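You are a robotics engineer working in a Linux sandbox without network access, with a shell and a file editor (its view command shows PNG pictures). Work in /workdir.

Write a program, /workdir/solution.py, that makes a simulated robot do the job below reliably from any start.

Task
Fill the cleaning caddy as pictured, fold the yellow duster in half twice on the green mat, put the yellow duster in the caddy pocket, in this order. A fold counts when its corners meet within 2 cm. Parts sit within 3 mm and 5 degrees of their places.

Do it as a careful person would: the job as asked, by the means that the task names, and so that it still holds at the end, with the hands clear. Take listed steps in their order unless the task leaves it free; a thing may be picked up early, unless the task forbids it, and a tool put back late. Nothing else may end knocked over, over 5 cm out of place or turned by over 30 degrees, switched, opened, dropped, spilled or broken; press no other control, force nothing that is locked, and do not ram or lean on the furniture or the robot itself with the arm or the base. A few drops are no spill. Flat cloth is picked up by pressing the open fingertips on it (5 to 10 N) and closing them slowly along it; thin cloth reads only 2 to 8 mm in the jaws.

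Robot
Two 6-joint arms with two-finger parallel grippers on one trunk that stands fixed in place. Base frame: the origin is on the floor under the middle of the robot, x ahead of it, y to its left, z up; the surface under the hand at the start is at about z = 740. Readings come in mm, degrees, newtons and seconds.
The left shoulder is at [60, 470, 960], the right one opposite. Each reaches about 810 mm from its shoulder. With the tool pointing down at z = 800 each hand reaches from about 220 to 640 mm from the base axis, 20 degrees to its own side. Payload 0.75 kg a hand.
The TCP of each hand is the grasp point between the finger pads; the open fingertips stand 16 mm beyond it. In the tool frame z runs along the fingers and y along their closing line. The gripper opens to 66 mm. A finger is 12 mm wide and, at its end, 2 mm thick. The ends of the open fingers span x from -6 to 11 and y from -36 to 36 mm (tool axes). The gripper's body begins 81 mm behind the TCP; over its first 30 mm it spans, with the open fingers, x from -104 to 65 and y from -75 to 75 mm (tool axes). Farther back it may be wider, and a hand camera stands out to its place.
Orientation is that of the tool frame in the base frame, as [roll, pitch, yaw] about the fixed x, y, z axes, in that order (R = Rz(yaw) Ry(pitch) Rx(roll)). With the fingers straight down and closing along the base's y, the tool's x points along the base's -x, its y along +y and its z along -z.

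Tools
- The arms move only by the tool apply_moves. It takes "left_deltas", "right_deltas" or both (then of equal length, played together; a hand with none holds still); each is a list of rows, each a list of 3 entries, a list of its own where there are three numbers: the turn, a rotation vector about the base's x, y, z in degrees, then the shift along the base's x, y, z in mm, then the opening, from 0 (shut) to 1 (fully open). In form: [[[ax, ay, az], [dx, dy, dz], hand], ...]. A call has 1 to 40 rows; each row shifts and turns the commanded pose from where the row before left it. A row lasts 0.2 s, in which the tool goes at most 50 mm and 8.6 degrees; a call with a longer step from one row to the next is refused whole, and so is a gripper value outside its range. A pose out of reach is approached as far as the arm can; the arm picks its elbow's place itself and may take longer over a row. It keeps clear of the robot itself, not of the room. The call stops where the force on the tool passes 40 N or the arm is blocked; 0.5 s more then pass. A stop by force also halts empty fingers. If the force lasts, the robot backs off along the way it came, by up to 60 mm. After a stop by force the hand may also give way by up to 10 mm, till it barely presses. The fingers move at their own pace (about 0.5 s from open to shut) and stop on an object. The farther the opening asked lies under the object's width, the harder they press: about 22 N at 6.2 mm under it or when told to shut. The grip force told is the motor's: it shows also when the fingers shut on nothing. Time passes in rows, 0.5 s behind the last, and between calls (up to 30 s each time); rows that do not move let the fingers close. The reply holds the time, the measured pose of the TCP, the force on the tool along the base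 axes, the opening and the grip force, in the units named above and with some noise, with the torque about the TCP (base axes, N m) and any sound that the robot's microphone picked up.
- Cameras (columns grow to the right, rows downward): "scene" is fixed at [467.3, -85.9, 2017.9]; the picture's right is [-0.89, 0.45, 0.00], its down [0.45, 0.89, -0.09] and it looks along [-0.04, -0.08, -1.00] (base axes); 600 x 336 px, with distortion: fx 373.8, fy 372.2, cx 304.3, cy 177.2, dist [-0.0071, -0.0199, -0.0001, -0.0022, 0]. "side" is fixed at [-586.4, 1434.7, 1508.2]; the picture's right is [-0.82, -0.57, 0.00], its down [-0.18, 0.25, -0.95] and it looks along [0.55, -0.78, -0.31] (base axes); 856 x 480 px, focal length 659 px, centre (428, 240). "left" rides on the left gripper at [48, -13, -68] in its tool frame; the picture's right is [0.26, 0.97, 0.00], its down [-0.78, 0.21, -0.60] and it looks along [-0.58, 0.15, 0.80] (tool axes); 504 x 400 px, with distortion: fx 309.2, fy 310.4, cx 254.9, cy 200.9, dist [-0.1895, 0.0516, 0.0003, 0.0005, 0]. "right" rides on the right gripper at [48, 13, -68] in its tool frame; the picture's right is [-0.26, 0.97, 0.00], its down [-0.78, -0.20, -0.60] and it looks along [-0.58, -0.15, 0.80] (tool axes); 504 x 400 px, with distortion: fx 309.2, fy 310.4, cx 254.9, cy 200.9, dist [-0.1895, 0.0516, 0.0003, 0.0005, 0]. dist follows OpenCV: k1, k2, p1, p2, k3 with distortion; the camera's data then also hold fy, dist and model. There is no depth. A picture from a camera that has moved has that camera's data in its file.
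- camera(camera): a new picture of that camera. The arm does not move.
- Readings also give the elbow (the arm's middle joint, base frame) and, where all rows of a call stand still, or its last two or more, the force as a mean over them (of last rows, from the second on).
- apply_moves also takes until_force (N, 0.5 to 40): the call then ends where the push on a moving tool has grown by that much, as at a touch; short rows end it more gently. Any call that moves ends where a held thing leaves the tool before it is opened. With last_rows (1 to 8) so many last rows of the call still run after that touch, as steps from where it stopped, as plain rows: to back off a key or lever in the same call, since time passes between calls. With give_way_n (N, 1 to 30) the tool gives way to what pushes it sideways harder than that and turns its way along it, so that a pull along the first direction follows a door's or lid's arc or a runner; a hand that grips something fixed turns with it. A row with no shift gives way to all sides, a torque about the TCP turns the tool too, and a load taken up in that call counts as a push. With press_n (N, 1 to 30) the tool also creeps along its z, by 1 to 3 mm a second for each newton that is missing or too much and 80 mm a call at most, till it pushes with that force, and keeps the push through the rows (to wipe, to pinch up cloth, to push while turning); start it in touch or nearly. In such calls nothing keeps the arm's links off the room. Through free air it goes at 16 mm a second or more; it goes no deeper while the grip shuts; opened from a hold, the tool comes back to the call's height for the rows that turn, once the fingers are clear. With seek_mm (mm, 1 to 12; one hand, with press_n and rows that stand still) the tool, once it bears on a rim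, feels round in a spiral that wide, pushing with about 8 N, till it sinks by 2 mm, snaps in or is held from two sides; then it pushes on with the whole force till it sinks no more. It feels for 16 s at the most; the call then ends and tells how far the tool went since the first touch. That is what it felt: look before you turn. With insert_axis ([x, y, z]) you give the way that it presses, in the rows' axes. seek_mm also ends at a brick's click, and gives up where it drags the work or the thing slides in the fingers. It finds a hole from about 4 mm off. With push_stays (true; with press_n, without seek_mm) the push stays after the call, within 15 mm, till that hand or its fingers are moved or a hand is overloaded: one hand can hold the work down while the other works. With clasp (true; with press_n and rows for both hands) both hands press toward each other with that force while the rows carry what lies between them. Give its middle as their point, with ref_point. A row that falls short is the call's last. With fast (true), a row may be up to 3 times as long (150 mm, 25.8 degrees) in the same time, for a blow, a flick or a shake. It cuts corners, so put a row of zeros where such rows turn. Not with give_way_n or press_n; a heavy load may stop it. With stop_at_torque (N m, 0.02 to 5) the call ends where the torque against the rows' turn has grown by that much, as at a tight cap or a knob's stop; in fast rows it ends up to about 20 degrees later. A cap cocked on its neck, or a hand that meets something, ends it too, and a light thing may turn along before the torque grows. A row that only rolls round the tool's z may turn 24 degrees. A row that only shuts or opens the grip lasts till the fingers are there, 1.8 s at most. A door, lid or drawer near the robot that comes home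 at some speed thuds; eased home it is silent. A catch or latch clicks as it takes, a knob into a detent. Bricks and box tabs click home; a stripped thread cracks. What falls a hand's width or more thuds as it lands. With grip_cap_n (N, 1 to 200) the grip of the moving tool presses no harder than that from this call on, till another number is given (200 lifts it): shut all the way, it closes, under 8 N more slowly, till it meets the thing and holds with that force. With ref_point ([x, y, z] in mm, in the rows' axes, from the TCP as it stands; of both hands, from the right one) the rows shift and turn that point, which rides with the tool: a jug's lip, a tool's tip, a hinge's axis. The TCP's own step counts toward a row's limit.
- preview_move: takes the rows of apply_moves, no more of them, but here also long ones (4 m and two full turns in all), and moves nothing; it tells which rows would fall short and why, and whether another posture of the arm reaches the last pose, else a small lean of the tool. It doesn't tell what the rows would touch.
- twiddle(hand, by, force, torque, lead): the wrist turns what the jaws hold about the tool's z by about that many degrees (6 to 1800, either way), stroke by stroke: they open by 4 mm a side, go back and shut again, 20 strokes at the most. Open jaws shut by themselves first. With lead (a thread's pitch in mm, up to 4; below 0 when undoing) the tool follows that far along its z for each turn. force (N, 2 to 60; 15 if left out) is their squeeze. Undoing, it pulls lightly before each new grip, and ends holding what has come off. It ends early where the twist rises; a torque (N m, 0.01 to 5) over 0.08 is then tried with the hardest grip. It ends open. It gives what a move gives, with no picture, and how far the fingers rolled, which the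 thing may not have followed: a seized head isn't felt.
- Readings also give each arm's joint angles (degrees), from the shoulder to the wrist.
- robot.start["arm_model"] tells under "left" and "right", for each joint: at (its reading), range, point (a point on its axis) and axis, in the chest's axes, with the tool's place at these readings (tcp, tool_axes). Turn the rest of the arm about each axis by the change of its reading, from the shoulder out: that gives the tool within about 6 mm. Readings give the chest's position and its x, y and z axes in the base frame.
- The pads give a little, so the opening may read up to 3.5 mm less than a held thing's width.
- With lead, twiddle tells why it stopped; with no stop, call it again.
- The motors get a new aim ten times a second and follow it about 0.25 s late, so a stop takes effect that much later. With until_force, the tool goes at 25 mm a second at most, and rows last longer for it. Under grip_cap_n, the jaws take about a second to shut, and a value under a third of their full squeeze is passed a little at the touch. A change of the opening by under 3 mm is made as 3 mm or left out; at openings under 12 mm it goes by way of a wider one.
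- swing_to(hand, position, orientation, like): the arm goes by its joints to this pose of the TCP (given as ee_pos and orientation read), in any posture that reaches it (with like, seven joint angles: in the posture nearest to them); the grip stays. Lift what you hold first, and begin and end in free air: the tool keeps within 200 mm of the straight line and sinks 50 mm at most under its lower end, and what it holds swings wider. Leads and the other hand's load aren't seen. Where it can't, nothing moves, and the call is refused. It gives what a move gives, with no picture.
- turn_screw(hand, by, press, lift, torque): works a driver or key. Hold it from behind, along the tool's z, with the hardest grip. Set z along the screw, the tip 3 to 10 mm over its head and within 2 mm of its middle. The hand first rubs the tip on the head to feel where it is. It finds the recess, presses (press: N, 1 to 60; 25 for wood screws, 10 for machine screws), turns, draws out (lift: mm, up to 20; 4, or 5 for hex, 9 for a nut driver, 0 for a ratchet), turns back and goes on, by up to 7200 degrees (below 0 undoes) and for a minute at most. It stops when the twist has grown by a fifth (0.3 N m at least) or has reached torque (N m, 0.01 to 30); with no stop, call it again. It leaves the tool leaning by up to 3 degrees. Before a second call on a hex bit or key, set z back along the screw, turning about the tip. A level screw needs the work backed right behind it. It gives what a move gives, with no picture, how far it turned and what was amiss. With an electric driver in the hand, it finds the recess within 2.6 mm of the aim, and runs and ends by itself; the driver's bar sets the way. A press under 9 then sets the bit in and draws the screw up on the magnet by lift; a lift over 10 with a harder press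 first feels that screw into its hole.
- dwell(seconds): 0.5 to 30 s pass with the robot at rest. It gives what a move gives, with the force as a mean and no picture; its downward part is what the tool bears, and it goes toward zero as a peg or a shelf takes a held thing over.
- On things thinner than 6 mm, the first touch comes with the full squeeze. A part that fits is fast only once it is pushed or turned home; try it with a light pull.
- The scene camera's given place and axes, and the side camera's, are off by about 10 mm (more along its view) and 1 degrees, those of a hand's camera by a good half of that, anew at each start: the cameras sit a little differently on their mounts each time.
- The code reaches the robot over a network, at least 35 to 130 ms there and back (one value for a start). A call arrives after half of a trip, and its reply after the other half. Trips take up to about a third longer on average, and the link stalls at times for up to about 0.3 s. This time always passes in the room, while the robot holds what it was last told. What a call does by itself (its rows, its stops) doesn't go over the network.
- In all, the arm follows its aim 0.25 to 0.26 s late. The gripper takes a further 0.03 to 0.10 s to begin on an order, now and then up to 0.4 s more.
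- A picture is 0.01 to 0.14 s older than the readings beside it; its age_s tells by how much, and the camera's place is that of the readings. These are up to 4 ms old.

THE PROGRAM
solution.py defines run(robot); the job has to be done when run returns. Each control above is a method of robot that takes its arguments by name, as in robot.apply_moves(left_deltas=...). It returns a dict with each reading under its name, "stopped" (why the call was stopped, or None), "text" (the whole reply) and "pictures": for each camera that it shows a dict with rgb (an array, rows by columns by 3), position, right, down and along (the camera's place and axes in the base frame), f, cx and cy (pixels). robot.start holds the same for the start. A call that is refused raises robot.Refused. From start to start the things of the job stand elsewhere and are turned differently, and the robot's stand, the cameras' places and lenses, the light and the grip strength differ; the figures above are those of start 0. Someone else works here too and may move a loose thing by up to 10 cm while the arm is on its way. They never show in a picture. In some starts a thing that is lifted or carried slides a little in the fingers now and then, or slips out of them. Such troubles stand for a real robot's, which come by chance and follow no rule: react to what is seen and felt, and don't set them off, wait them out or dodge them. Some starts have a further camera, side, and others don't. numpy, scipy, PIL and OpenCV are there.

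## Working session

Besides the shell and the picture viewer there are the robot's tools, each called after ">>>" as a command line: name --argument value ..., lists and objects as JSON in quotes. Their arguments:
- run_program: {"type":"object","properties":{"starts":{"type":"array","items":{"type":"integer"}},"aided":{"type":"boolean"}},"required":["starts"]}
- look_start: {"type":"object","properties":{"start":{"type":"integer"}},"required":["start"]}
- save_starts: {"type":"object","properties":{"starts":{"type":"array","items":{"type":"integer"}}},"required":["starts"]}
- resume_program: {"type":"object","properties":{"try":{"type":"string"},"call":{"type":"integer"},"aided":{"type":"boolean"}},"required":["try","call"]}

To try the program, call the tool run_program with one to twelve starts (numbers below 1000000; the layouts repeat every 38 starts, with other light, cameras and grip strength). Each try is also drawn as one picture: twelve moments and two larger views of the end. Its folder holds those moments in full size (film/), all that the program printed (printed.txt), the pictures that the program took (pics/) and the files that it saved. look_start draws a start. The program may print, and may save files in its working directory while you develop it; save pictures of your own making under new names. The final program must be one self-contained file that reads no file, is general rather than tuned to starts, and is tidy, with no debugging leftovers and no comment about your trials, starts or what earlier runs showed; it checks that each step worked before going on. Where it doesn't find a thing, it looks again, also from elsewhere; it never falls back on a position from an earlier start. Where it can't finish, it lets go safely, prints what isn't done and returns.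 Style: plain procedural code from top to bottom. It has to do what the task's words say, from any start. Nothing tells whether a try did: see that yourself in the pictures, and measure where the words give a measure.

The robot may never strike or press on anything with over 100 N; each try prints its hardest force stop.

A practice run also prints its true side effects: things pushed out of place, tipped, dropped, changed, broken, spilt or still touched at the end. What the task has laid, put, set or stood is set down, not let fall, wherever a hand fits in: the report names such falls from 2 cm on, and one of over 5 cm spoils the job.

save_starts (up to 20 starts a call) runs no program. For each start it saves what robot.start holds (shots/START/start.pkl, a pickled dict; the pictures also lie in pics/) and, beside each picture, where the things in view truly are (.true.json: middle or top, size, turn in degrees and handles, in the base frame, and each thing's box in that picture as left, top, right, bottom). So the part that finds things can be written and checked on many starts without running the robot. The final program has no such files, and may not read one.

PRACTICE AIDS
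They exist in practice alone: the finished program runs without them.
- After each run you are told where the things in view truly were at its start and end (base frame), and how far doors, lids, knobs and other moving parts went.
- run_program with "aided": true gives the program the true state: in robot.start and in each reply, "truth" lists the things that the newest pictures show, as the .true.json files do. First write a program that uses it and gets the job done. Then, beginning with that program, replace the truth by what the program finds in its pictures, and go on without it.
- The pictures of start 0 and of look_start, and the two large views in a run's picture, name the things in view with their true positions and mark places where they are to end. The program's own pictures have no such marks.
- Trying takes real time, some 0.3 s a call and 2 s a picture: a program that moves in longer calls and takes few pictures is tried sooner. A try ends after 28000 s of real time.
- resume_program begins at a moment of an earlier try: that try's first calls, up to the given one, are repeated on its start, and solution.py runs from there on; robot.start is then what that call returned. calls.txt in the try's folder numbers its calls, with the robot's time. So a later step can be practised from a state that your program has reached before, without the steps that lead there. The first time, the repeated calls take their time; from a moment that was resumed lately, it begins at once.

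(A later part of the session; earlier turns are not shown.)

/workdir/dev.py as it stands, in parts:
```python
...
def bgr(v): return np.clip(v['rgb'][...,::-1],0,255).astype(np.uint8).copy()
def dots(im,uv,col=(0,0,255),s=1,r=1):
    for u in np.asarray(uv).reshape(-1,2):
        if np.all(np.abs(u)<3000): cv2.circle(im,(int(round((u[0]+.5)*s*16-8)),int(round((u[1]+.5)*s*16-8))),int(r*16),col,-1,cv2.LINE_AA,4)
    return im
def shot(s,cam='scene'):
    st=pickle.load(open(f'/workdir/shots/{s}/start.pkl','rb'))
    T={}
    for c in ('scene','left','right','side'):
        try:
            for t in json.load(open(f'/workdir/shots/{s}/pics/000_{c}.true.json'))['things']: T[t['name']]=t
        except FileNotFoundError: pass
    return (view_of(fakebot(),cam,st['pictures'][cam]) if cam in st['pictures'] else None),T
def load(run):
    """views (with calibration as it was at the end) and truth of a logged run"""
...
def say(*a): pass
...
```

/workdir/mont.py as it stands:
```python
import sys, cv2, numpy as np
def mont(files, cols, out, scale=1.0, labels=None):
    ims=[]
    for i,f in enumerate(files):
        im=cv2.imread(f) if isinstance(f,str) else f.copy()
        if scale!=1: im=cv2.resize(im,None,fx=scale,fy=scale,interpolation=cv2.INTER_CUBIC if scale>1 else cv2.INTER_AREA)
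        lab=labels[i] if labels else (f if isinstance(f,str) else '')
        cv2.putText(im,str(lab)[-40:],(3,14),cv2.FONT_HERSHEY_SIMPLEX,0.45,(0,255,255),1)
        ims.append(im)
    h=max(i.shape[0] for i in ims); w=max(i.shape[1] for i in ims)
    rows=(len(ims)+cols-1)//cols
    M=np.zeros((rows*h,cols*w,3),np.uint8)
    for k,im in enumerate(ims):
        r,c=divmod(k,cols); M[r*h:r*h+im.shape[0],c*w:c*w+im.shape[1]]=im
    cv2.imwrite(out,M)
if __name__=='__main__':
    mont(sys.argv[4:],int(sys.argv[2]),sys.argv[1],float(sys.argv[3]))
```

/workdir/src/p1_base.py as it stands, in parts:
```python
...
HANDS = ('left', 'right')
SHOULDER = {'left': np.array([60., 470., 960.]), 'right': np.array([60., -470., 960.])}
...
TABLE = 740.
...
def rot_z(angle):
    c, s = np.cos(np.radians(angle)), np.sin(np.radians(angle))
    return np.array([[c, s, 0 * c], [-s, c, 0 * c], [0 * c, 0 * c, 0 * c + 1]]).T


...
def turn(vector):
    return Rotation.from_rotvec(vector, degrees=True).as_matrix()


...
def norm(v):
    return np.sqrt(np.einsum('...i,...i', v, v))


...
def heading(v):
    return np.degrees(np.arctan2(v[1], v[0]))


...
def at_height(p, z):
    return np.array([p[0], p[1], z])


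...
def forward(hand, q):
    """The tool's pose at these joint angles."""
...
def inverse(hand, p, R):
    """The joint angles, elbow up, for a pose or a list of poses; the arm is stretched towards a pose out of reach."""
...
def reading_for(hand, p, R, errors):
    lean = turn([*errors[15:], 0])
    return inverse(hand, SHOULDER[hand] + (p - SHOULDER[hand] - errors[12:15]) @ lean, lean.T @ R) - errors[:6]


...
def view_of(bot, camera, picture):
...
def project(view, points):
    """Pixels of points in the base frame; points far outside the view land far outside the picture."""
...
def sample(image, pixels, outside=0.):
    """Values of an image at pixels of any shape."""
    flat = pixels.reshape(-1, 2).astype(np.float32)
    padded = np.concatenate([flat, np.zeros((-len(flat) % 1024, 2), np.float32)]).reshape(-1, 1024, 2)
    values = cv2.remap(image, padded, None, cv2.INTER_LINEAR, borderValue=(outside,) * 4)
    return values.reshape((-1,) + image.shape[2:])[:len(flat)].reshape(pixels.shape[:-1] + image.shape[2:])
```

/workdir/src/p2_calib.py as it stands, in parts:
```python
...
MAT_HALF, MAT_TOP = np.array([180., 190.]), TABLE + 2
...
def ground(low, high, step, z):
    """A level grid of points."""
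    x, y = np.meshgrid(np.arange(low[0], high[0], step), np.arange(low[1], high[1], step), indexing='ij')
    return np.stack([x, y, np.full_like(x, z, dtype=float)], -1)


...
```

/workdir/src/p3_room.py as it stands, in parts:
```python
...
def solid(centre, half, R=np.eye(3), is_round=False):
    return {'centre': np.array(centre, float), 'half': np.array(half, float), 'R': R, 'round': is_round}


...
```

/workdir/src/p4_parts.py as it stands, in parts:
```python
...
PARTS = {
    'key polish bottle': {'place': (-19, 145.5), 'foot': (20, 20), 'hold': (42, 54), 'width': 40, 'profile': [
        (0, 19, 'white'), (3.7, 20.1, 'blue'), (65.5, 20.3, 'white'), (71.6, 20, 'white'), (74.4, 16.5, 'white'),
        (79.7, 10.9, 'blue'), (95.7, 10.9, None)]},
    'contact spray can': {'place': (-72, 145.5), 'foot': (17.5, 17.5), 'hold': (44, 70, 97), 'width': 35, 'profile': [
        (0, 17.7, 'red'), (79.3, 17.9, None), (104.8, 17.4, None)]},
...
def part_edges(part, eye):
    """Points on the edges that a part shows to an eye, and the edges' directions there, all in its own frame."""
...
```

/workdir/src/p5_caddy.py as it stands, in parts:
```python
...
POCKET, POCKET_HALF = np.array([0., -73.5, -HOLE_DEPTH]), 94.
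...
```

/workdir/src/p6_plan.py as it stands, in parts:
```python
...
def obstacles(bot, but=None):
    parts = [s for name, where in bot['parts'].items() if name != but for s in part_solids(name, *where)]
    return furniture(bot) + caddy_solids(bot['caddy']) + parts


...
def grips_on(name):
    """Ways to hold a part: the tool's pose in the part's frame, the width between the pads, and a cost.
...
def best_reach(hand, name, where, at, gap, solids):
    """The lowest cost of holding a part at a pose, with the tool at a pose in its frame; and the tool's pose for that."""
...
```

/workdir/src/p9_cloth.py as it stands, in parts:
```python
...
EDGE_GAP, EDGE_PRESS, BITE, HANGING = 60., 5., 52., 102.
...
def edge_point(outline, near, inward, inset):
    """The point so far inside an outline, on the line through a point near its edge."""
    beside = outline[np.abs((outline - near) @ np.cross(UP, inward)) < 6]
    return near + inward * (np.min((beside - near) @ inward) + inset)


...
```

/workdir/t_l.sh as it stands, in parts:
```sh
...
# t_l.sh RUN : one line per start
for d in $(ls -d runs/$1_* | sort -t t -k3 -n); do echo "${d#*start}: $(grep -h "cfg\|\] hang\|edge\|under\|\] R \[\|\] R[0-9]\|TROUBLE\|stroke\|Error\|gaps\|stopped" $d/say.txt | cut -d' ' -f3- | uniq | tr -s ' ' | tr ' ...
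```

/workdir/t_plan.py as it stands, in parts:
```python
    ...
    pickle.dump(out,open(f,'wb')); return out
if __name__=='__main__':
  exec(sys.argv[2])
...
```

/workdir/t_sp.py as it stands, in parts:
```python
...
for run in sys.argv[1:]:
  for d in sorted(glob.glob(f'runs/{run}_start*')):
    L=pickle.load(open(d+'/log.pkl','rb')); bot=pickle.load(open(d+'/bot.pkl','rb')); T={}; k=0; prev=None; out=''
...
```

```bash
cd /workdir; cat src/p7_find.py; sed -n 1,45p src/p4_parts.py; ls runs/063_start1019/pics | sed -n 1,60p | tr '\n' ' '
```

```text
# ---------------------------------------------------------------- looking for things

def middle_of(name, where):
    return where[0] + where[1][:, 2] * height_of(PARTS[name]) / 2


def is_standing(where):
    return where[1][2, 2] > .7


def other_parts(bot, name):
    return [s for other, where in bot['parts'].items() if other != name for s in part_solids(other, *where)]


def travel(bot, hand, goal, solids, gap=None, rest=0):
    """Take a hand to a pose by a free way, set its opening on the way, and let it rest for some rows."""
    path = route(bot, hand, *goal, solids)
    follow(bot, {hand: path + path[-1:] * rest}, None if gap is None else {hand: [min(gap / FULL_OPENING, 1)]})


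def make_way(bot, hand, solids):
    """Park the other hand, unless it is parked."""
    other = HANDS[hand == 'left']
    if norm(pose(bot, other)[0] - parking_pose(other)[0]) > 50:
        park(bot, [other], solids)


def inspect(bot, hand, target, R, distance, solids, blockers=()):
    """A picture of a target, with the tool turned about like R, from a pose that is safe and has it in sight."""
    options = sorted((abs(lean) / 15 + abs(swing) / 25 + 6 * (farther - 1), lean, swing, farther)
                     for lean in range(-48, 49, 12) for swing in range(-60, 61, 20) for farther in (1, 1.2, 1.45, 1.8))
    best = (-np.inf, None)
    for _, lean, swing, farther in options:
        p, turned = viewpoint(hand, target, distance * farther, rot_z(swing) @ R @ rot_y(lean))
        eye = p + turned @ CAMERA_AT[hand]
        if joint_room(hand, p, turned) > 3 and unit(eye - target)[2] > .55:
            sight = np.linspace(target - 15 * UP, eye, 20)[2:]
            free = clearance(hand, p, turned, FULL_OPENING, solids)
            merit = min(free, distance_to(blockers, sight).min() + 5) if free > 10 else -np.inf
            best = max(best, (merit, (p, turned)), key=lambda option: option[0])
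            if merit > 20:
                break
    if best[1] is None:
        raise Trouble('there is no place to look from')
    make_way(bot, hand, solids)
    travel(bot, hand, best[1], solids, gap=FULL_OPENING, rest=2)
    return look(bot, hand)


def facing(hand, target, tilt=0., roll=0.):
    return tool_frame(heading(target - SHOULDER[hand]), tilt, roll)


def on_ground(bot, points):
    """These points at the height of what lies under them: the table, the mat, the duster or the caddy."""
    known = bot['ground'][0]
    distance, nearest = cKDTree(known[:, :2]).query(points[:, :2])
    z = np.where(distance < 15, known[nearest, 2], TABLE)
    local = ((points - bot['caddy'][0]) @ bot['caddy'][1])[:, :2]
    z[np.all(np.abs(local) < CADDY_HALF, 1)] = TABLE + CADDY_HEIGHT
    z[np.all(np.abs(local - POCKET[:2]) < POCKET_HALF, 1)] = TABLE + CADDY_HEIGHT + POCKET[2]
    return np.c_[points[:, :2], z]


def resting_poses(bot, name, where):
    """How a part can rest near a rough pose, each with the spread for a fit: on the ground, or seated or cocked in its hole."""
    (p, R), part, middle, home = where, PARTS[name], middle_of(name, where), seat(bot['caddy'], name)
    found = [(at_height(p, on_ground(bot, middle[None])[0, 2] + lift_of(name, R)), R,
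              [8, 8, .5, .7, .7, 10 * ('size' in part)] if is_standing(where) else [8, 8, 1.5, 2, 2, 10])]
    if norm((middle - home[0])[:2]) < 40:
        found.append((*home, [2, 2, 2, 1, 1, 1]))
        for lean, towards in product((6, 12, 20), range(0, 360, 90 if 'size' in part else 45)):
            sunk = norm(rot_z(towards)[:2, 0] * part['foot']) * np.sin(np.radians(lean))
            found.append((home[0] + (HOLE_DEPTH - sunk) * UP, home[1] @ rot_z(towards) @ rot_y(lean) @ rot_z(-towards), [3] * 6))
    return found


def pin_down(bot, name, views, where):
    """How well pictures bear out a part at rest near a rough pose, from 0 to 1, and its exact pose."""
    blockers, best = other_parts(bot, name) + caddy_solids(bot['caddy']), (-1, None)
    for p, R, spread in resting_poses(bot, name, where):
        p, R, in_sight, share = fit_part(name, views, p, R, blockers, spread)
        score = part_score(name, views, p[None], R)[0]
        say('   pin', name, p, 'n %d share %.2f score %.2f' % (in_sight, share, score), truth_off(bot, name, middle_of(name, (p, R))))  # DEV
        best = max(best, (share * (in_sight > 20 and score > .15), (p, R)), key=lambda fit: fit[0])
    return best


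def seek_part(bot, name, views, low, high, turns):
    """Search pictures for a part in an area, and note its pose if it is there."""
    score, p, R = search_part(name, views, on_ground(bot, ground(low, high, 5., 0).reshape(-1, 3)), turns)
    share, where = pin_down(bot, name, views, (p, R)) if score > .15 else (0, None)
    if share > .55:
        bot['parts'][name] = where
    return share > .55


def survey(bot):
    """Look over the left part of the table, from more and more places, until all parts are found."""
    solids, views = unexplored(bot), []
    low, high = bot['mat'][:2] + [-260, -200], bot['mat'][:2] + [400, 660]
    for spots in (((-110, 400), (-110, 230), (30, 270), (190, 300), (170, 420), (20, 420)),
                  ((240, 280), (50, 150), (-100, 60), (50, 530))):
        for spot in spots:
            target = at_height(bot['mat'][:2] + spot, TABLE + 40)
            views.append(inspect(bot, 'left', target, facing('left', target), 330, solids))
        for name in PARTS:
            if name not in bot['parts']:
                seek_part(bot, name, views, low, high, standing_turns(name))
        if len(bot['parts']) == len(PARTS):
            return


def find_again(bot, name):
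    """Look for a part, standing or lying, all over the table, beginning where it was last."""
    last = bot['last seen'].get(name, bot['mat'] + [0, 300, 0])
    spots = ground((330, -720), (700, 560), 140., TABLE + 20).reshape(-1, 3)
    spots = [at_height(last, TABLE + 20)] + sorted(spots, key=lambda spot: norm((spot - last)[:2]))
    solids = obstacles(bot) + unexplored(bot)
    for spot in spots:
        hand = HANDS[int(spot[1] < -40)]
        try:
            views = [inspect(bot, hand, spot, facing(hand, spot, 0, roll), 300, solids) for roll in (-40, 40)]
        except Trouble:
            continue
        for turns in (standing_turns(name) + lying_turns(name), standing_turns(name)):
            if seek_part(bot, name, views, spot[:2] - 150, spot[:2] + 150, turns):
                return
    raise DeadEnd(f'the {name} cannot be found')


def note_caddy(bot, caddy):
    bot['caddy'] = caddy
    bot['parts'].update({name: seat(caddy, name) for name in bot['filled']})


def find_caddy(bot):
    """Find the caddy in the scene camera's picture, and with an empty right hand take a closer look."""
    park(bot, HANDS, unexplored(bot))
    scene = look(bot, 'scene')
    score, caddy = search_caddy(scene, bot['filled'])
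    if score < .3:
        raise Trouble('the caddy cannot be found')
    caddy = fit_caddy([scene], caddy, bot['filled'], reaches=(3, 2))[:2]
    say('caddy score %.2f' % score, caddy[0], truth_off(bot, 'cleaning caddy', caddy[0]))  # DEV
    if not bot['right']['holds']:
        target = caddy[0] + caddy[1] @ [0, 95, 0]
        views = [inspect(bot, 'right', target, facing('right', target, 10, roll), 250, unexplored(bot)) for roll in (-50, 50)]
        blockers = [s for name in bot['filled'] for s in part_solids(name, *seat(caddy, name))]
        *caddy, in_sight, share = fit_caddy(views, caddy, bot['filled'], blockers)
        say('caddy', caddy[0], in_sight, share, truth_off(bot, 'cleaning caddy', caddy[0]))  # DEV
    note_caddy(bot, tuple(caddy))


def check_caddy(bot, view):
    """Update the caddy's pose from the right hand's picture; false if that shows the caddy to be elsewhere."""
    name, best = bot['right']['holds'], (0, None)
    blockers = other_parts(bot, name) + (part_solids(name, *compose(pose(bot, 'right'), bot['right']['held'])) if name else [])
    for reaches in ((6, 4, 3, 2), (16, 11, 7, 4, 3, 2)):
        p, R, in_sight, share = fit_caddy([view], bot['caddy'], bot['filled'], blockers, (3, 3, .7, .1, .1, .7), reaches)
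        say('   caddy', p - bot['caddy'][0], 'n %d share %.2f' % (in_sight, share))  # DEV
        if in_sight < 25:
            return True
        best = max(best, (share, (p, R)), key=lambda fit: fit[0])
        if share > .8:
            break
    if best[0] > .55:
        note_caddy(bot, best[1])
    return best[0] > .55


def look_ahead(bot, hand):
    """A picture of the middle of the table, from a hand's own side."""
    target = np.array([470., -SENSE[hand] * 60, TABLE])
    view = inspect(bot, hand, target, facing(hand, target), 420, unexplored(bot))
    park(bot, [hand], unexplored(bot))
    return view


def get_bearings(bot):
    """Calibrate the arms and the cameras, and find the mat, the leaflet, the caddy and the parts."""
    bot.update({'leaflet': behind_mat(np.array([400., 0, 0])), 'parts': {}, 'filled': [], 'last seen': {}})
    park(bot, HANDS, unexplored(bot))
    TAG[0] = 'scene'  # DEV
    scene = look(bot, 'scene')
    bot['mat'] = find_mat([scene])
    if bot['mat'] is None:
        bot['mat'] = find_mat([scene] + [look_ahead(bot, hand) for hand in HANDS])
    if bot['mat'] is None:
        raise Trouble('the mat cannot be found')
    bot['leaflet'], views = behind_mat(bot['mat']), []
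    TAG[0] = 'mat'  # DEV
    for hand in HANDS:
        target = at_height(bot['mat'], MAT_TOP) + [-30, -SENSE[hand] * 50, 0]
        for p, R in most_varied(hand, viewpoints(hand, target, (300, 460), unexplored(bot), .75), 10):
            views.append(look_from(bot, hand, p, R, unexplored(bot)))
        park(bot, [hand], unexplored(bot))
    balance_colours(bot, views + [scene])
    misfit = calibrate(bot, views, bot['mat'])
    if np.median(misfit) > 1:
        raise Trouble("the hands' pictures of the mat don't agree")
    align_scene_camera(bot, scene)
    find_ground(bot, scene)
    bot['leaflet'] = fit_leaflet(views + [scene], fit_leaflet([scene], behind_mat(bot['mat'])))
    say('cal %.2f' % np.median(misfit), bot['mat'], 'leaflet', bot['leaflet'][0])  # DEV
    TAG[0] = 'caddy'  # DEV
    find_caddy(bot)
    TAG[0] = 'survey'  # DEV
    survey(bot)
    return True


# ---------------------------------------------------------------- the parts, and finding them

# A colour is the middle and the tolerance of log(red / green), log(blue / green) and log(brightness).
COLOURS = {'red': ((1.2, -.25, -.2), (.35, .25, .7)), 'blue': ((-.33, .57, -.4), (.25, .27, .7)),
           'teal': ((-.92, -.12, -.35), (.3, .14, .7)), 'green': ((-.66, -.78, -.55), (.3, .22, .6)),
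           'purple': ((.6, .58, -.45), (.27, .32, .7)), 'orange': ((.68, -1.08, .05), (.22, .32, .55)),
           'brown': ((.52, -.68, -.55), (.13, .18, .4)), 'bristle': ((.25, -.28, -.95), (.14, .17, .4)),
           'black': ((.05, -.02, -1.55), (.22, .25, .5)), 'white': ((.07, -.12, .05), (.11, .15, .55))}

# In the leaflet's order. A round part has a profile of (height, radius, colour from there up), a box a size.
# Its place is in the caddy's frame, and hold gives the heights at which to grip it.
PARTS = {
    'key polish bottle': {'place': (-19, 145.5), 'foot': (20, 20), 'hold': (42, 54), 'width': 40, 'profile': [
        (0, 19, 'white'), (3.7, 20.1, 'blue'), (65.5, 20.3, 'white'), (71.6, 20, 'white'), (74.4, 16.5, 'white'),
        (79.7, 10.9, 'blue'), (95.7, 10.9, None)]},
    'contact spray can': {'place': (-72, 145.5), 'foot': (17.5, 17.5), 'hold': (44, 70, 97), 'width': 35, 'profile': [
        (0, 17.7, 'red'), (79.3, 17.9, None), (104.8, 17.4, None)]},
    'key brush': {'place': (76, 145.5), 'foot': (12, 12), 'hold': (74, 80), 'width': 27, 'profile': [
        (0, 11.9, 'brown'), (42, 11.9, 'brown'), (45.6, 10.1, None), (59.4, 9.7, 'bristle'), (86.2, 13.6, 'bristle'),
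        (91.9, 8, None)]},
    'swab tube': {'place': (31, 145.5), 'foot': (15, 15), 'hold': (42, 59, 76), 'width': 30, 'profile': [
        (0, 15.3, 'teal'), (84.7, 15, None)]},
    'fader grease pot': {'place': (-16, 87.5), 'foot': (21.5, 21.5), 'hold': (22, 38, 42), 'width': 43, 'profile': [
        (0, 21.8, 'purple'), (45.3, 21.6, None)]},
    'head cleaner bottle': {'place': (-74, 89.5), 'foot': (13.5, 13.5), 'hold': (24, 38, 42), 'width': 27, 'profile': [
        (0, 12.1, 'white'), (5, 13.6, 'green'), (40.1, 13.7, 'white'), (45.8, 13.5, 'white'), (50.3, 11.5, 'white'),
        (54.5, 7.9, 'green'), (69.9, 7.8, None)]},
    'dust blower': {'place': (56, 89.5), 'foot': (17.5, 17.5), 'hold': (42, 48), 'width': 44, 'soft': True, 'profile': [
        (0, 17.1, 'black'), (20.3, 17.5, 'black'), (31.5, 21.2, 'black'), (45, 22, 'black'), (55.6, 21.2, 'black'),
        (63.4, 14.7, 'black'), (73.4, 6.1, 'white'), (107.9, 2.1, None)]},
    'screen wipes pack': {'place': (60, 40.5), 'foot': (25, 10), 'hold': (28, 40, 52), 'width': 20, 'size': (50, 20, 60),
                          'colour': 'orange'},
    'cleaning cassette box': {'place': (-40, 39.5), 'foot': (51, 7), 'hold': (30, 42, 58), 'width': 14, 'size': (102, 14, 66),
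                              'colour': 'white'},
}


def height_of(part):
    return part['size'][2] if 'size' in part else part['profile'][-1][0]


def part_solids(name, p, R):
    """A part with the middle of its foot at p, as boxes and cylinders."""
000_left.json 000_left.png 000_right.json 000_right.png 000_scene.json 000_scene.png 000_side.json 000_side.png 005_scene.json 005_scene.png 009_left.json 009_left.png 012_left.json 012_left.png 014_left.json 014_left.png 017_left.json 017_left.png 019_left.json 019_left.png 022_left.json 022_left.png 024_left.json 024_left.png 027_left.json 027_left.png 029_left.json 029_left.png 032_left.json 032_left.png 038_right.json 038_right.png 041_right.json 041_right.png 043_right.json 043_right.png 046_right.json 046_right.png 048_right.json 048_right.png 051_right.json 051_right.png 053_right.json 053_right.png 056_right.json 056_right.png 058_right.json 058_right.png 061_right.json 061_right.png 065_scene.json 065_scene.png 068_right.json 068_right.png 070_right.json 070_right.png 074_left.json 074_left.png 076_left.json 076_left.png 
```

```bash
cd /workdir; cat > t_x.py <<'EOF'
from dev import *
import pickle,dev
dev.say=print; dev.truth_off=lambda *a:''
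np.set_printoptions(precision=1,suppress=True,linewidth=200)
L=pickle.load(open('runs/063_start1019/log.pkl','rb'))
B=pickle.load(open('runs/063_start1019/bot.pkl','rb'))
ims=[]
name='contact spray can'
for n in (110,113,121):
    e=[e for e in L if e['n']==n][0]; bot=pickle.loads(e['state']); bot['ground']=B['ground']
    v=view_of(bot,'left',e['reply']['pictures']['left']); print(n,e['reply']['pictures']['left'].get('age_s'),v['p'],v['read'])
    im=bgr(v); w=(np.array([793.6,216.7,740.3]),np.eye(3))
    pts,_=part_edges(PARTS[name],v['p']-w[0]); dots(im,project(v,pts+w[0]),(255,255,0)); ims.append(im)
cv2.imwrite('/tmp/v.png',np.hstack(ims))
e=[e for e in L if e['n']==110][0]; bot=pickle.loads(e['state'])
w=(np.array([793.6,216.7,740.3]),np.eye(3))
for g in grips_on(name):
    c,t=best_reach('left',name,w,g['at'],g['gap'],obstacles(bot,name))
    if t is not None: print(g['at'][0],'tilt %.0f'%np.degrees(np.arccos(-t[1][2,2])),'%.1f %.1f'%(g['cost'],c),inverse('left',*t),reading_for('left',*t,bot['left']['errors']))
print(bot['leaflet'][0])
e=[e for e in L if e['n']==111][0]
q=[e for e in L if e['n']==110][0]['bot']['left']['aim']; p,R=forward('left',q)
for spin,shift,_ in e['kw']['left_deltas']:
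    p=p+shift;R=turn(spin)@R; print(p,inverse('left',p,R))
EOF
python3 t_x.py
```

```text
110 0.032 [621.5 229.3 920.1] [20.1 59.5 31.8 -1.4 63.7  4.5]
113 0.025 [ 693.2  221.5 1030.7] [19.1 59.3 18.6 -6.4 40.5  6.5]
121 0.025 [617.9 230.1 931.6] [20.2 55.8 36.9 -1.7 60.8  4.8]
[-6.9  0.  99.2] tilt 64 8.1 4.5 [ 20.3  69.5  36.5 -25.4  11.2  27.3] [ 19.2  70.3  35.1 -22.   15.1  23.3]
[652.  -38.9 740. ]
[696.  241.  902.7] [20.1 59.9 25.7 -1.1 68.5  4.1]
[695.5 240.9 922.7] [20.1 62.1 17.5 -1.  74.4  3.7]
[706. 242. 949.] [19.9 59.7 18.7 -1.7 70.9  4.3]
[722.9 240.7 964.7] [19.8 58.9 19.6 -2.7 64.7  4.8]
[734.5 239.9 977.6] [19.7 58.3 20.2 -3.4 60.   5.1]
[745.3 239.1 991.5] [19.6 57.7 20.9 -4.1 55.4  5.5]
[ 755.1  238.4 1006.2] [19.4 57.1 21.5 -4.8 50.8  5.9]
[ 763.8  237.8 1021.7] [19.3 56.5 22.1 -5.6 46.2  6.3]
[ 773.7  236.9 1043.6] [19.2 55.8 22.9 -6.5 40.1  6.8]
[ 777.9  236.5 1055. ] [19.1 55.4 23.3 -7.  37.   7. ]
[ 777.9  236.5 1055. ] [19.1 55.4 23.3 -7.  37.   7. ]
```

View /tmp/v.png

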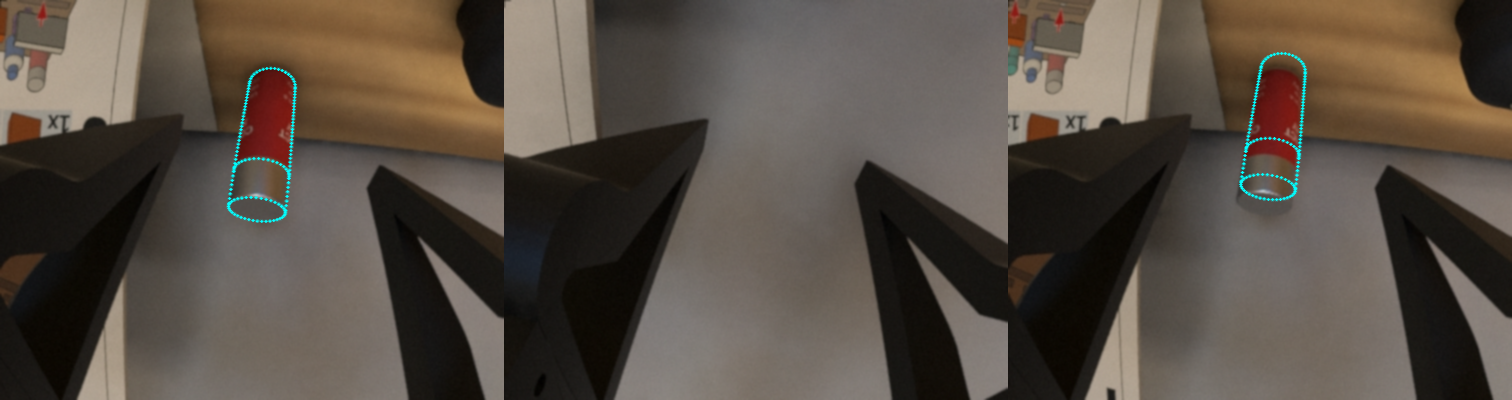

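```bash
cd /workdir; cat > t_x.py <<'EOF'
from dev import *
import pickle,dev
np.set_printoptions(precision=1,suppress=True,linewidth=200)
st=pickle.load(open('shots/0/start.pkl','rb'))
print([j['range'] for j in st['arm_model']['left']['joints']] if 'joints' in st['arm_model']['left'] else st['arm_model']['left'])
for f in sorted(glob.glob('runs/063*/log.pkl')):
    L=pickle.load(open(f,'rb')); low=[];prev=None; hi=0
    for e in L:
        if e['call']=='apply_moves' and prev:
            for h in HANDS:
                if h+'_deltas' in e['kw']:
                    p,R=forward(h,e['bot'][h]['aim']); m=99
                    for spin,shift,_ in e['kw'][h+'_deltas'][::-1]:
                        m=min(m,inverse(h,p,R)[2]); p=p-shift;R=turn(spin).T@R
                    if m<24 and len(e['kw'][h+'_deltas'])<40: low.append((e['n'],h[0],round(m),round(e['reply'][h+'_joint angles'][3]),e['tag'][:9]))
                    hi=max(hi,e['reply'][h+'_joint angles'][1])
        prev=e
    print(f[5:18],hi,len(low),low[:7])
EOF
python3 t_x.py
```

```text
{'at': [-22.06, 5.23, 0.0, 106.05, 0.01, 70.45, -21.97], 'range': [[-175.0, 175.0], [-104.0, 70.0], [0.0, 0.0], [2.0, 178.0], [-175.0, 175.0], [-105.0, 126.0], [-175.0, 175.0]], 'point': [[60.0, 470.0, -48.1], [60.0, 470.0, 0.0], [60.0, 470.0, 0.0], [140.3, 502.5, 293.3], [313.0, 572.5, 220.7], [399.4, 607.5, 184.4], [396.5, 606.3, 79.7]], 'axis': [[0.0, 0.0, -1.0], [-0.3755, 0.9268, 0.0], [0.0, 0.0, 0.0], [-0.3755, 0.9268, 0.0], [-0.8636, -0.3499, 0.363], [-0.3756, 0.9268, -0.0001], [0.028, 0.0115, 0.9995]], 'slides': [False, False, False, False, False, False, False], 'tcp': [393.9, 605.2, -15.3], 'tool_axes': [[-0.9996, -0.0022, 0.0272], [-0.0025, 0.9999, -0.0114], [-0.0272, -0.0115, -0.9996]]}
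063_start1012 61.6 0 []
063_start1013 62.9 2 [(175, 'r', 24, 91, 'insert ke'), (281, 'l', 22, 75, 'set head ')]
063_start1014 63.3 0 []
063_start1015 64.7 5 [(119, 'l', 23, 23, 'pick cont'), (121, 'l', 21, 69, 'pick cont'), (123, 'l', 23, 25, 'pick cont'), (130, 'l', 24, 26, 'pick cont'), (131, 'l', 21, 73, 'set conta')]
063_start1016 61.1 0 []
063_start1017 63.8 1 [(176, 'r', 20, 32, 'insert ke')]
063_start1018 62.6 0 []
063_start1019 67.3 3 [(111, 'l', 17, 4, 'pick cont'), (116, 'l', 12, 14, 'pick cont'), (118, 'l', 15, 16, 'pick cont')]
063_start1020 59.3 0 []
063_start1021 69.1 0 []
063_start1022 67.2 1 [(372, 'r', 18, 103, 'insert sc')]
063_start1023 61.9 3 [(136, 'r', 19, 23, 'insert co'), (222, 'r', 23, 20, 'insert sw'), (225, 'r', 21, 35, 'insert sw')]
```

```bash
cd /workdir; cat > t_far.py <<'EOF'
from dev import *
import dev
exec(sys.argv[1] if len(sys.argv)>1 else '')
far={n:[] for n in PARTS}
for s in range(38):
    _,T=shot(s)
    for n in PARTS:
        if n in T: far[n].append((round(float(norm((np.array(T[n]['centre'])-SHOULDER['left'])[:2]))),s))
table=[solid([500,0,TABLE-500],[2000,2000,500])]
for n in PARTS:
    lo,hi=600,820; d=rot_z(-19)[:,0]
    while hi-lo>1:
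        r=(lo+hi)/2; w=(at_height(SHOULDER['left']+d*r,TABLE),rot_z(-19)); ok=None
        for g in grips_on(n):
            c,t=best_reach('left',n,w,g['at'],g['gap'],table)
            if t is not None: ok=(g['at'][0],round(np.degrees(np.arccos(-t[1][2,2]))),inverse('left',*t)); break
        if ok: lo,best=r,ok
        else: hi=r
    print(n[:12],round(lo),*best,sorted(far[n])[-4:])
EOF
time python3 t_far.py
```

```text
key polish b 758 [-6.71  0.   56.14] 59 [19.   69.29 42.5  -0.    9.21  0.  ] [(662, 35), (664, 18), (691, 15), (711, 6)]
contact spra 776 [-6.9   0.   99.25] 64 [19.   69.29 36.9   0.    9.81 -0.  ] [(700, 27), (729, 33), (756, 2), (760, 31)]
key brush 768 [-6.71  0.   82.14] 59 [19.   69.47 36.89 -0.   14.65  0.  ] [(681, 12), (686, 9), (694, 23), (707, 10)]
swab tube 766 [-6.71  0.   78.14] 59 [19.   69.26 38.11 -0.   13.63  0.  ] [(682, 33), (692, 2), (696, 1), (719, 29)]
fader grease 750 [-6.57  0.   44.05] 55 [19.   69.35 42.47  0.   13.18 -0.  ] [(622, 15), (664, 13), (672, 28), (703, 33)]
head cleaner 750 [-6.57  0.   44.05] 55 [19.   69.35 42.47  0.   13.18 -0.  ] [(647, 0), (654, 26), (679, 25), (703, 16)]
dust blower 753 [-6.57  0.   50.05] 55 [19.   69.44 41.06  0.   14.51 -0.  ] [(644, 27), (654, 31), (667, 11), (693, 34)]
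screen wipes 768 [-17.71   0.    54.14] 59 [19.   69.33 42.83 -0.    8.84  0.  ] [(588, 26), (696, 17), (702, 33), (741, 21)]
cleaning cas 797 [-43.71   0.    60.14] 59 [19.   69.33 41.6  -0.   10.07 -0.  ] [(487, 15), (495, 3), (505, 0), (514, 33)]
real	0m13.552s
user	0m13.443s
sys	0m0.197s
```

```bash
cd /workdir; cat > t_x.py <<'EOF'
from dev import *
import pickle,dev
ims=[]
for s in (1013,1015):
    L=pickle.load(open(f'runs/063_start{s}/log.pkl','rb'))
    C=[e for e in L if e['call']=='camera']
    R=[e for e in C if e['kw']['camera']=='right'][-2:]
    for e in R: ims.append(e['reply']['pictures']['right']['rgb'][...,::-1])
    e=C[-1]; bot=pickle.loads(e['state']); v=view_of(bot,'scene',e['reply']['pictures']['scene'])
    c=bot['caddy'][0]+bot['caddy'][1]@POCKET
    g=ground(c[:2]-150,c[:2]+150,.75,750); im=np.clip(sample(v['rgb'],project(v,g)),0,255).astype(np.uint8)[::-1,::-1,::-1]
    ims.append(np.ascontiguousarray(im[:400,:400]))
cv2.imwrite('/tmp/v.png',np.vstack([np.hstack(ims[:3]),np.hstack(ims[3:])]))
EOF
python3 t_x.py
```

```text
(no output)
```

View /tmp/v.png

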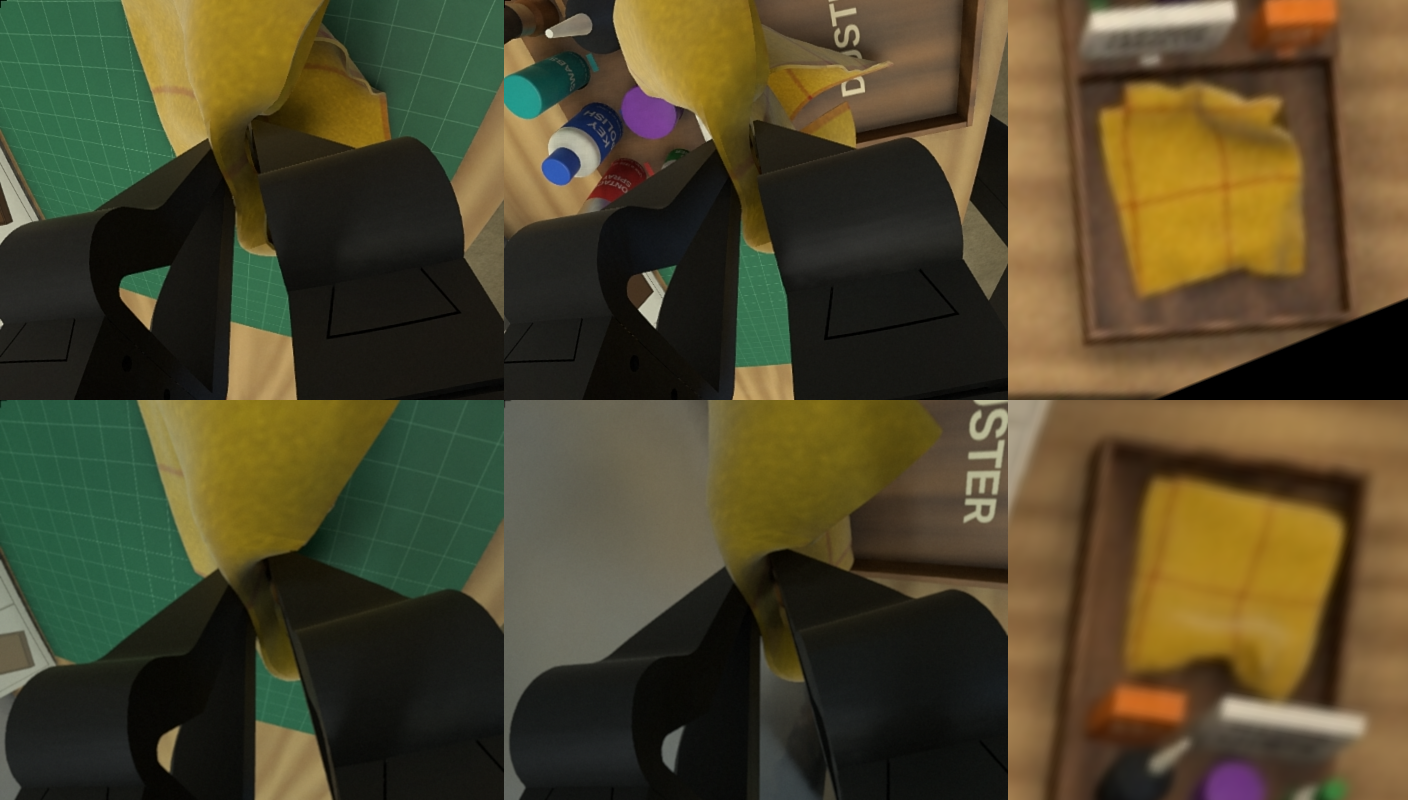

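```bash
cd /workdir; cat t_v6.py; cat > t_lift.py <<'EOF'
from dev import *
import pickle,dev,re
# collect first-lift views
def lifts(run):
    out=[]
    for d in sorted(glob.glob(f'runs/{run}_start*')):
        S=open(d+'/say.txt').read(); L=pickle.load(open(d+'/log.pkl','rb'))
        for m in re.finditer(r'\[(\d+) \d+s\] under ([\d.]+)(.*)',S):
            n=int(m.group(1)); e=[e for e in L if e['n']==n][0]; bot=pickle.loads(e['state'])
            v=view_of(bot,'right',e['reply']['pictures']['right']); du=bot['duster']; outward=-du['away']
            held=at_height(edge_point(du['outline'],du['corners'][:2].mean(0),-outward,BITE),MAT_TOP)
            out.append(dict(name=d.split('start')[1]+':'+str(n),v=v,held=held,outward=outward,under=m.group(2),rest=m.group(3),bot=bot,L=L,n=n))
    return out
if __name__=='__main__':
    ims=[]
    for o in lifts(sys.argv[1]):
        im=bgr(o['v']); F=rot_z(heading(o['outward']))
        dots(im,project(o['v'],o['held']+ground((-15,-45),(16,46),10.,0)@F.T),(255,0,0),r=2)
        dots(im,project(o['v'],at_height(o['held'],742)+(o['bot']['duster']['outline'][::8]-o['held'])*[1,1,0]),(0,0,255),r=1.5)
        cv2.putText(im,o['name']+' '+o['under'],(5,390),0,.9,(255,255,255),2); ims.append(cv2.resize(im[:400],(378,300)))
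    while len(ims)%4: ims.append(0*ims[0])
    cv2.imwrite('/tmp/v.png',np.vstack([np.hstack(ims[i:i+4]) for i in range(0,len(ims),4)]))
EOF
python3 t_lift.py 063
```

```text
from dev import *
ims=[]
for a in sys.argv[1:]:
    r,s=a.split(':')
    L=pickle.load(open(f'runs/{r}_start{s}/log.pkl','rb'))
    E=[e for e in L if e['tag']=='yellow duster 3' and e['call']=='camera' and 'right' in e['reply']['pictures']]
    im=E[0]['reply']['pictures']['right']['rgb'].copy()
    cv2.putText(im,a,(5,25),0,.8,(255,0,0),2); ims.append(im)
n=(len(ims)+1)//2
cv2.imwrite('/tmp/v.png',np.vstack([np.hstack(ims[:n]),np.hstack(ims[-n:])])[...,::-1])
```

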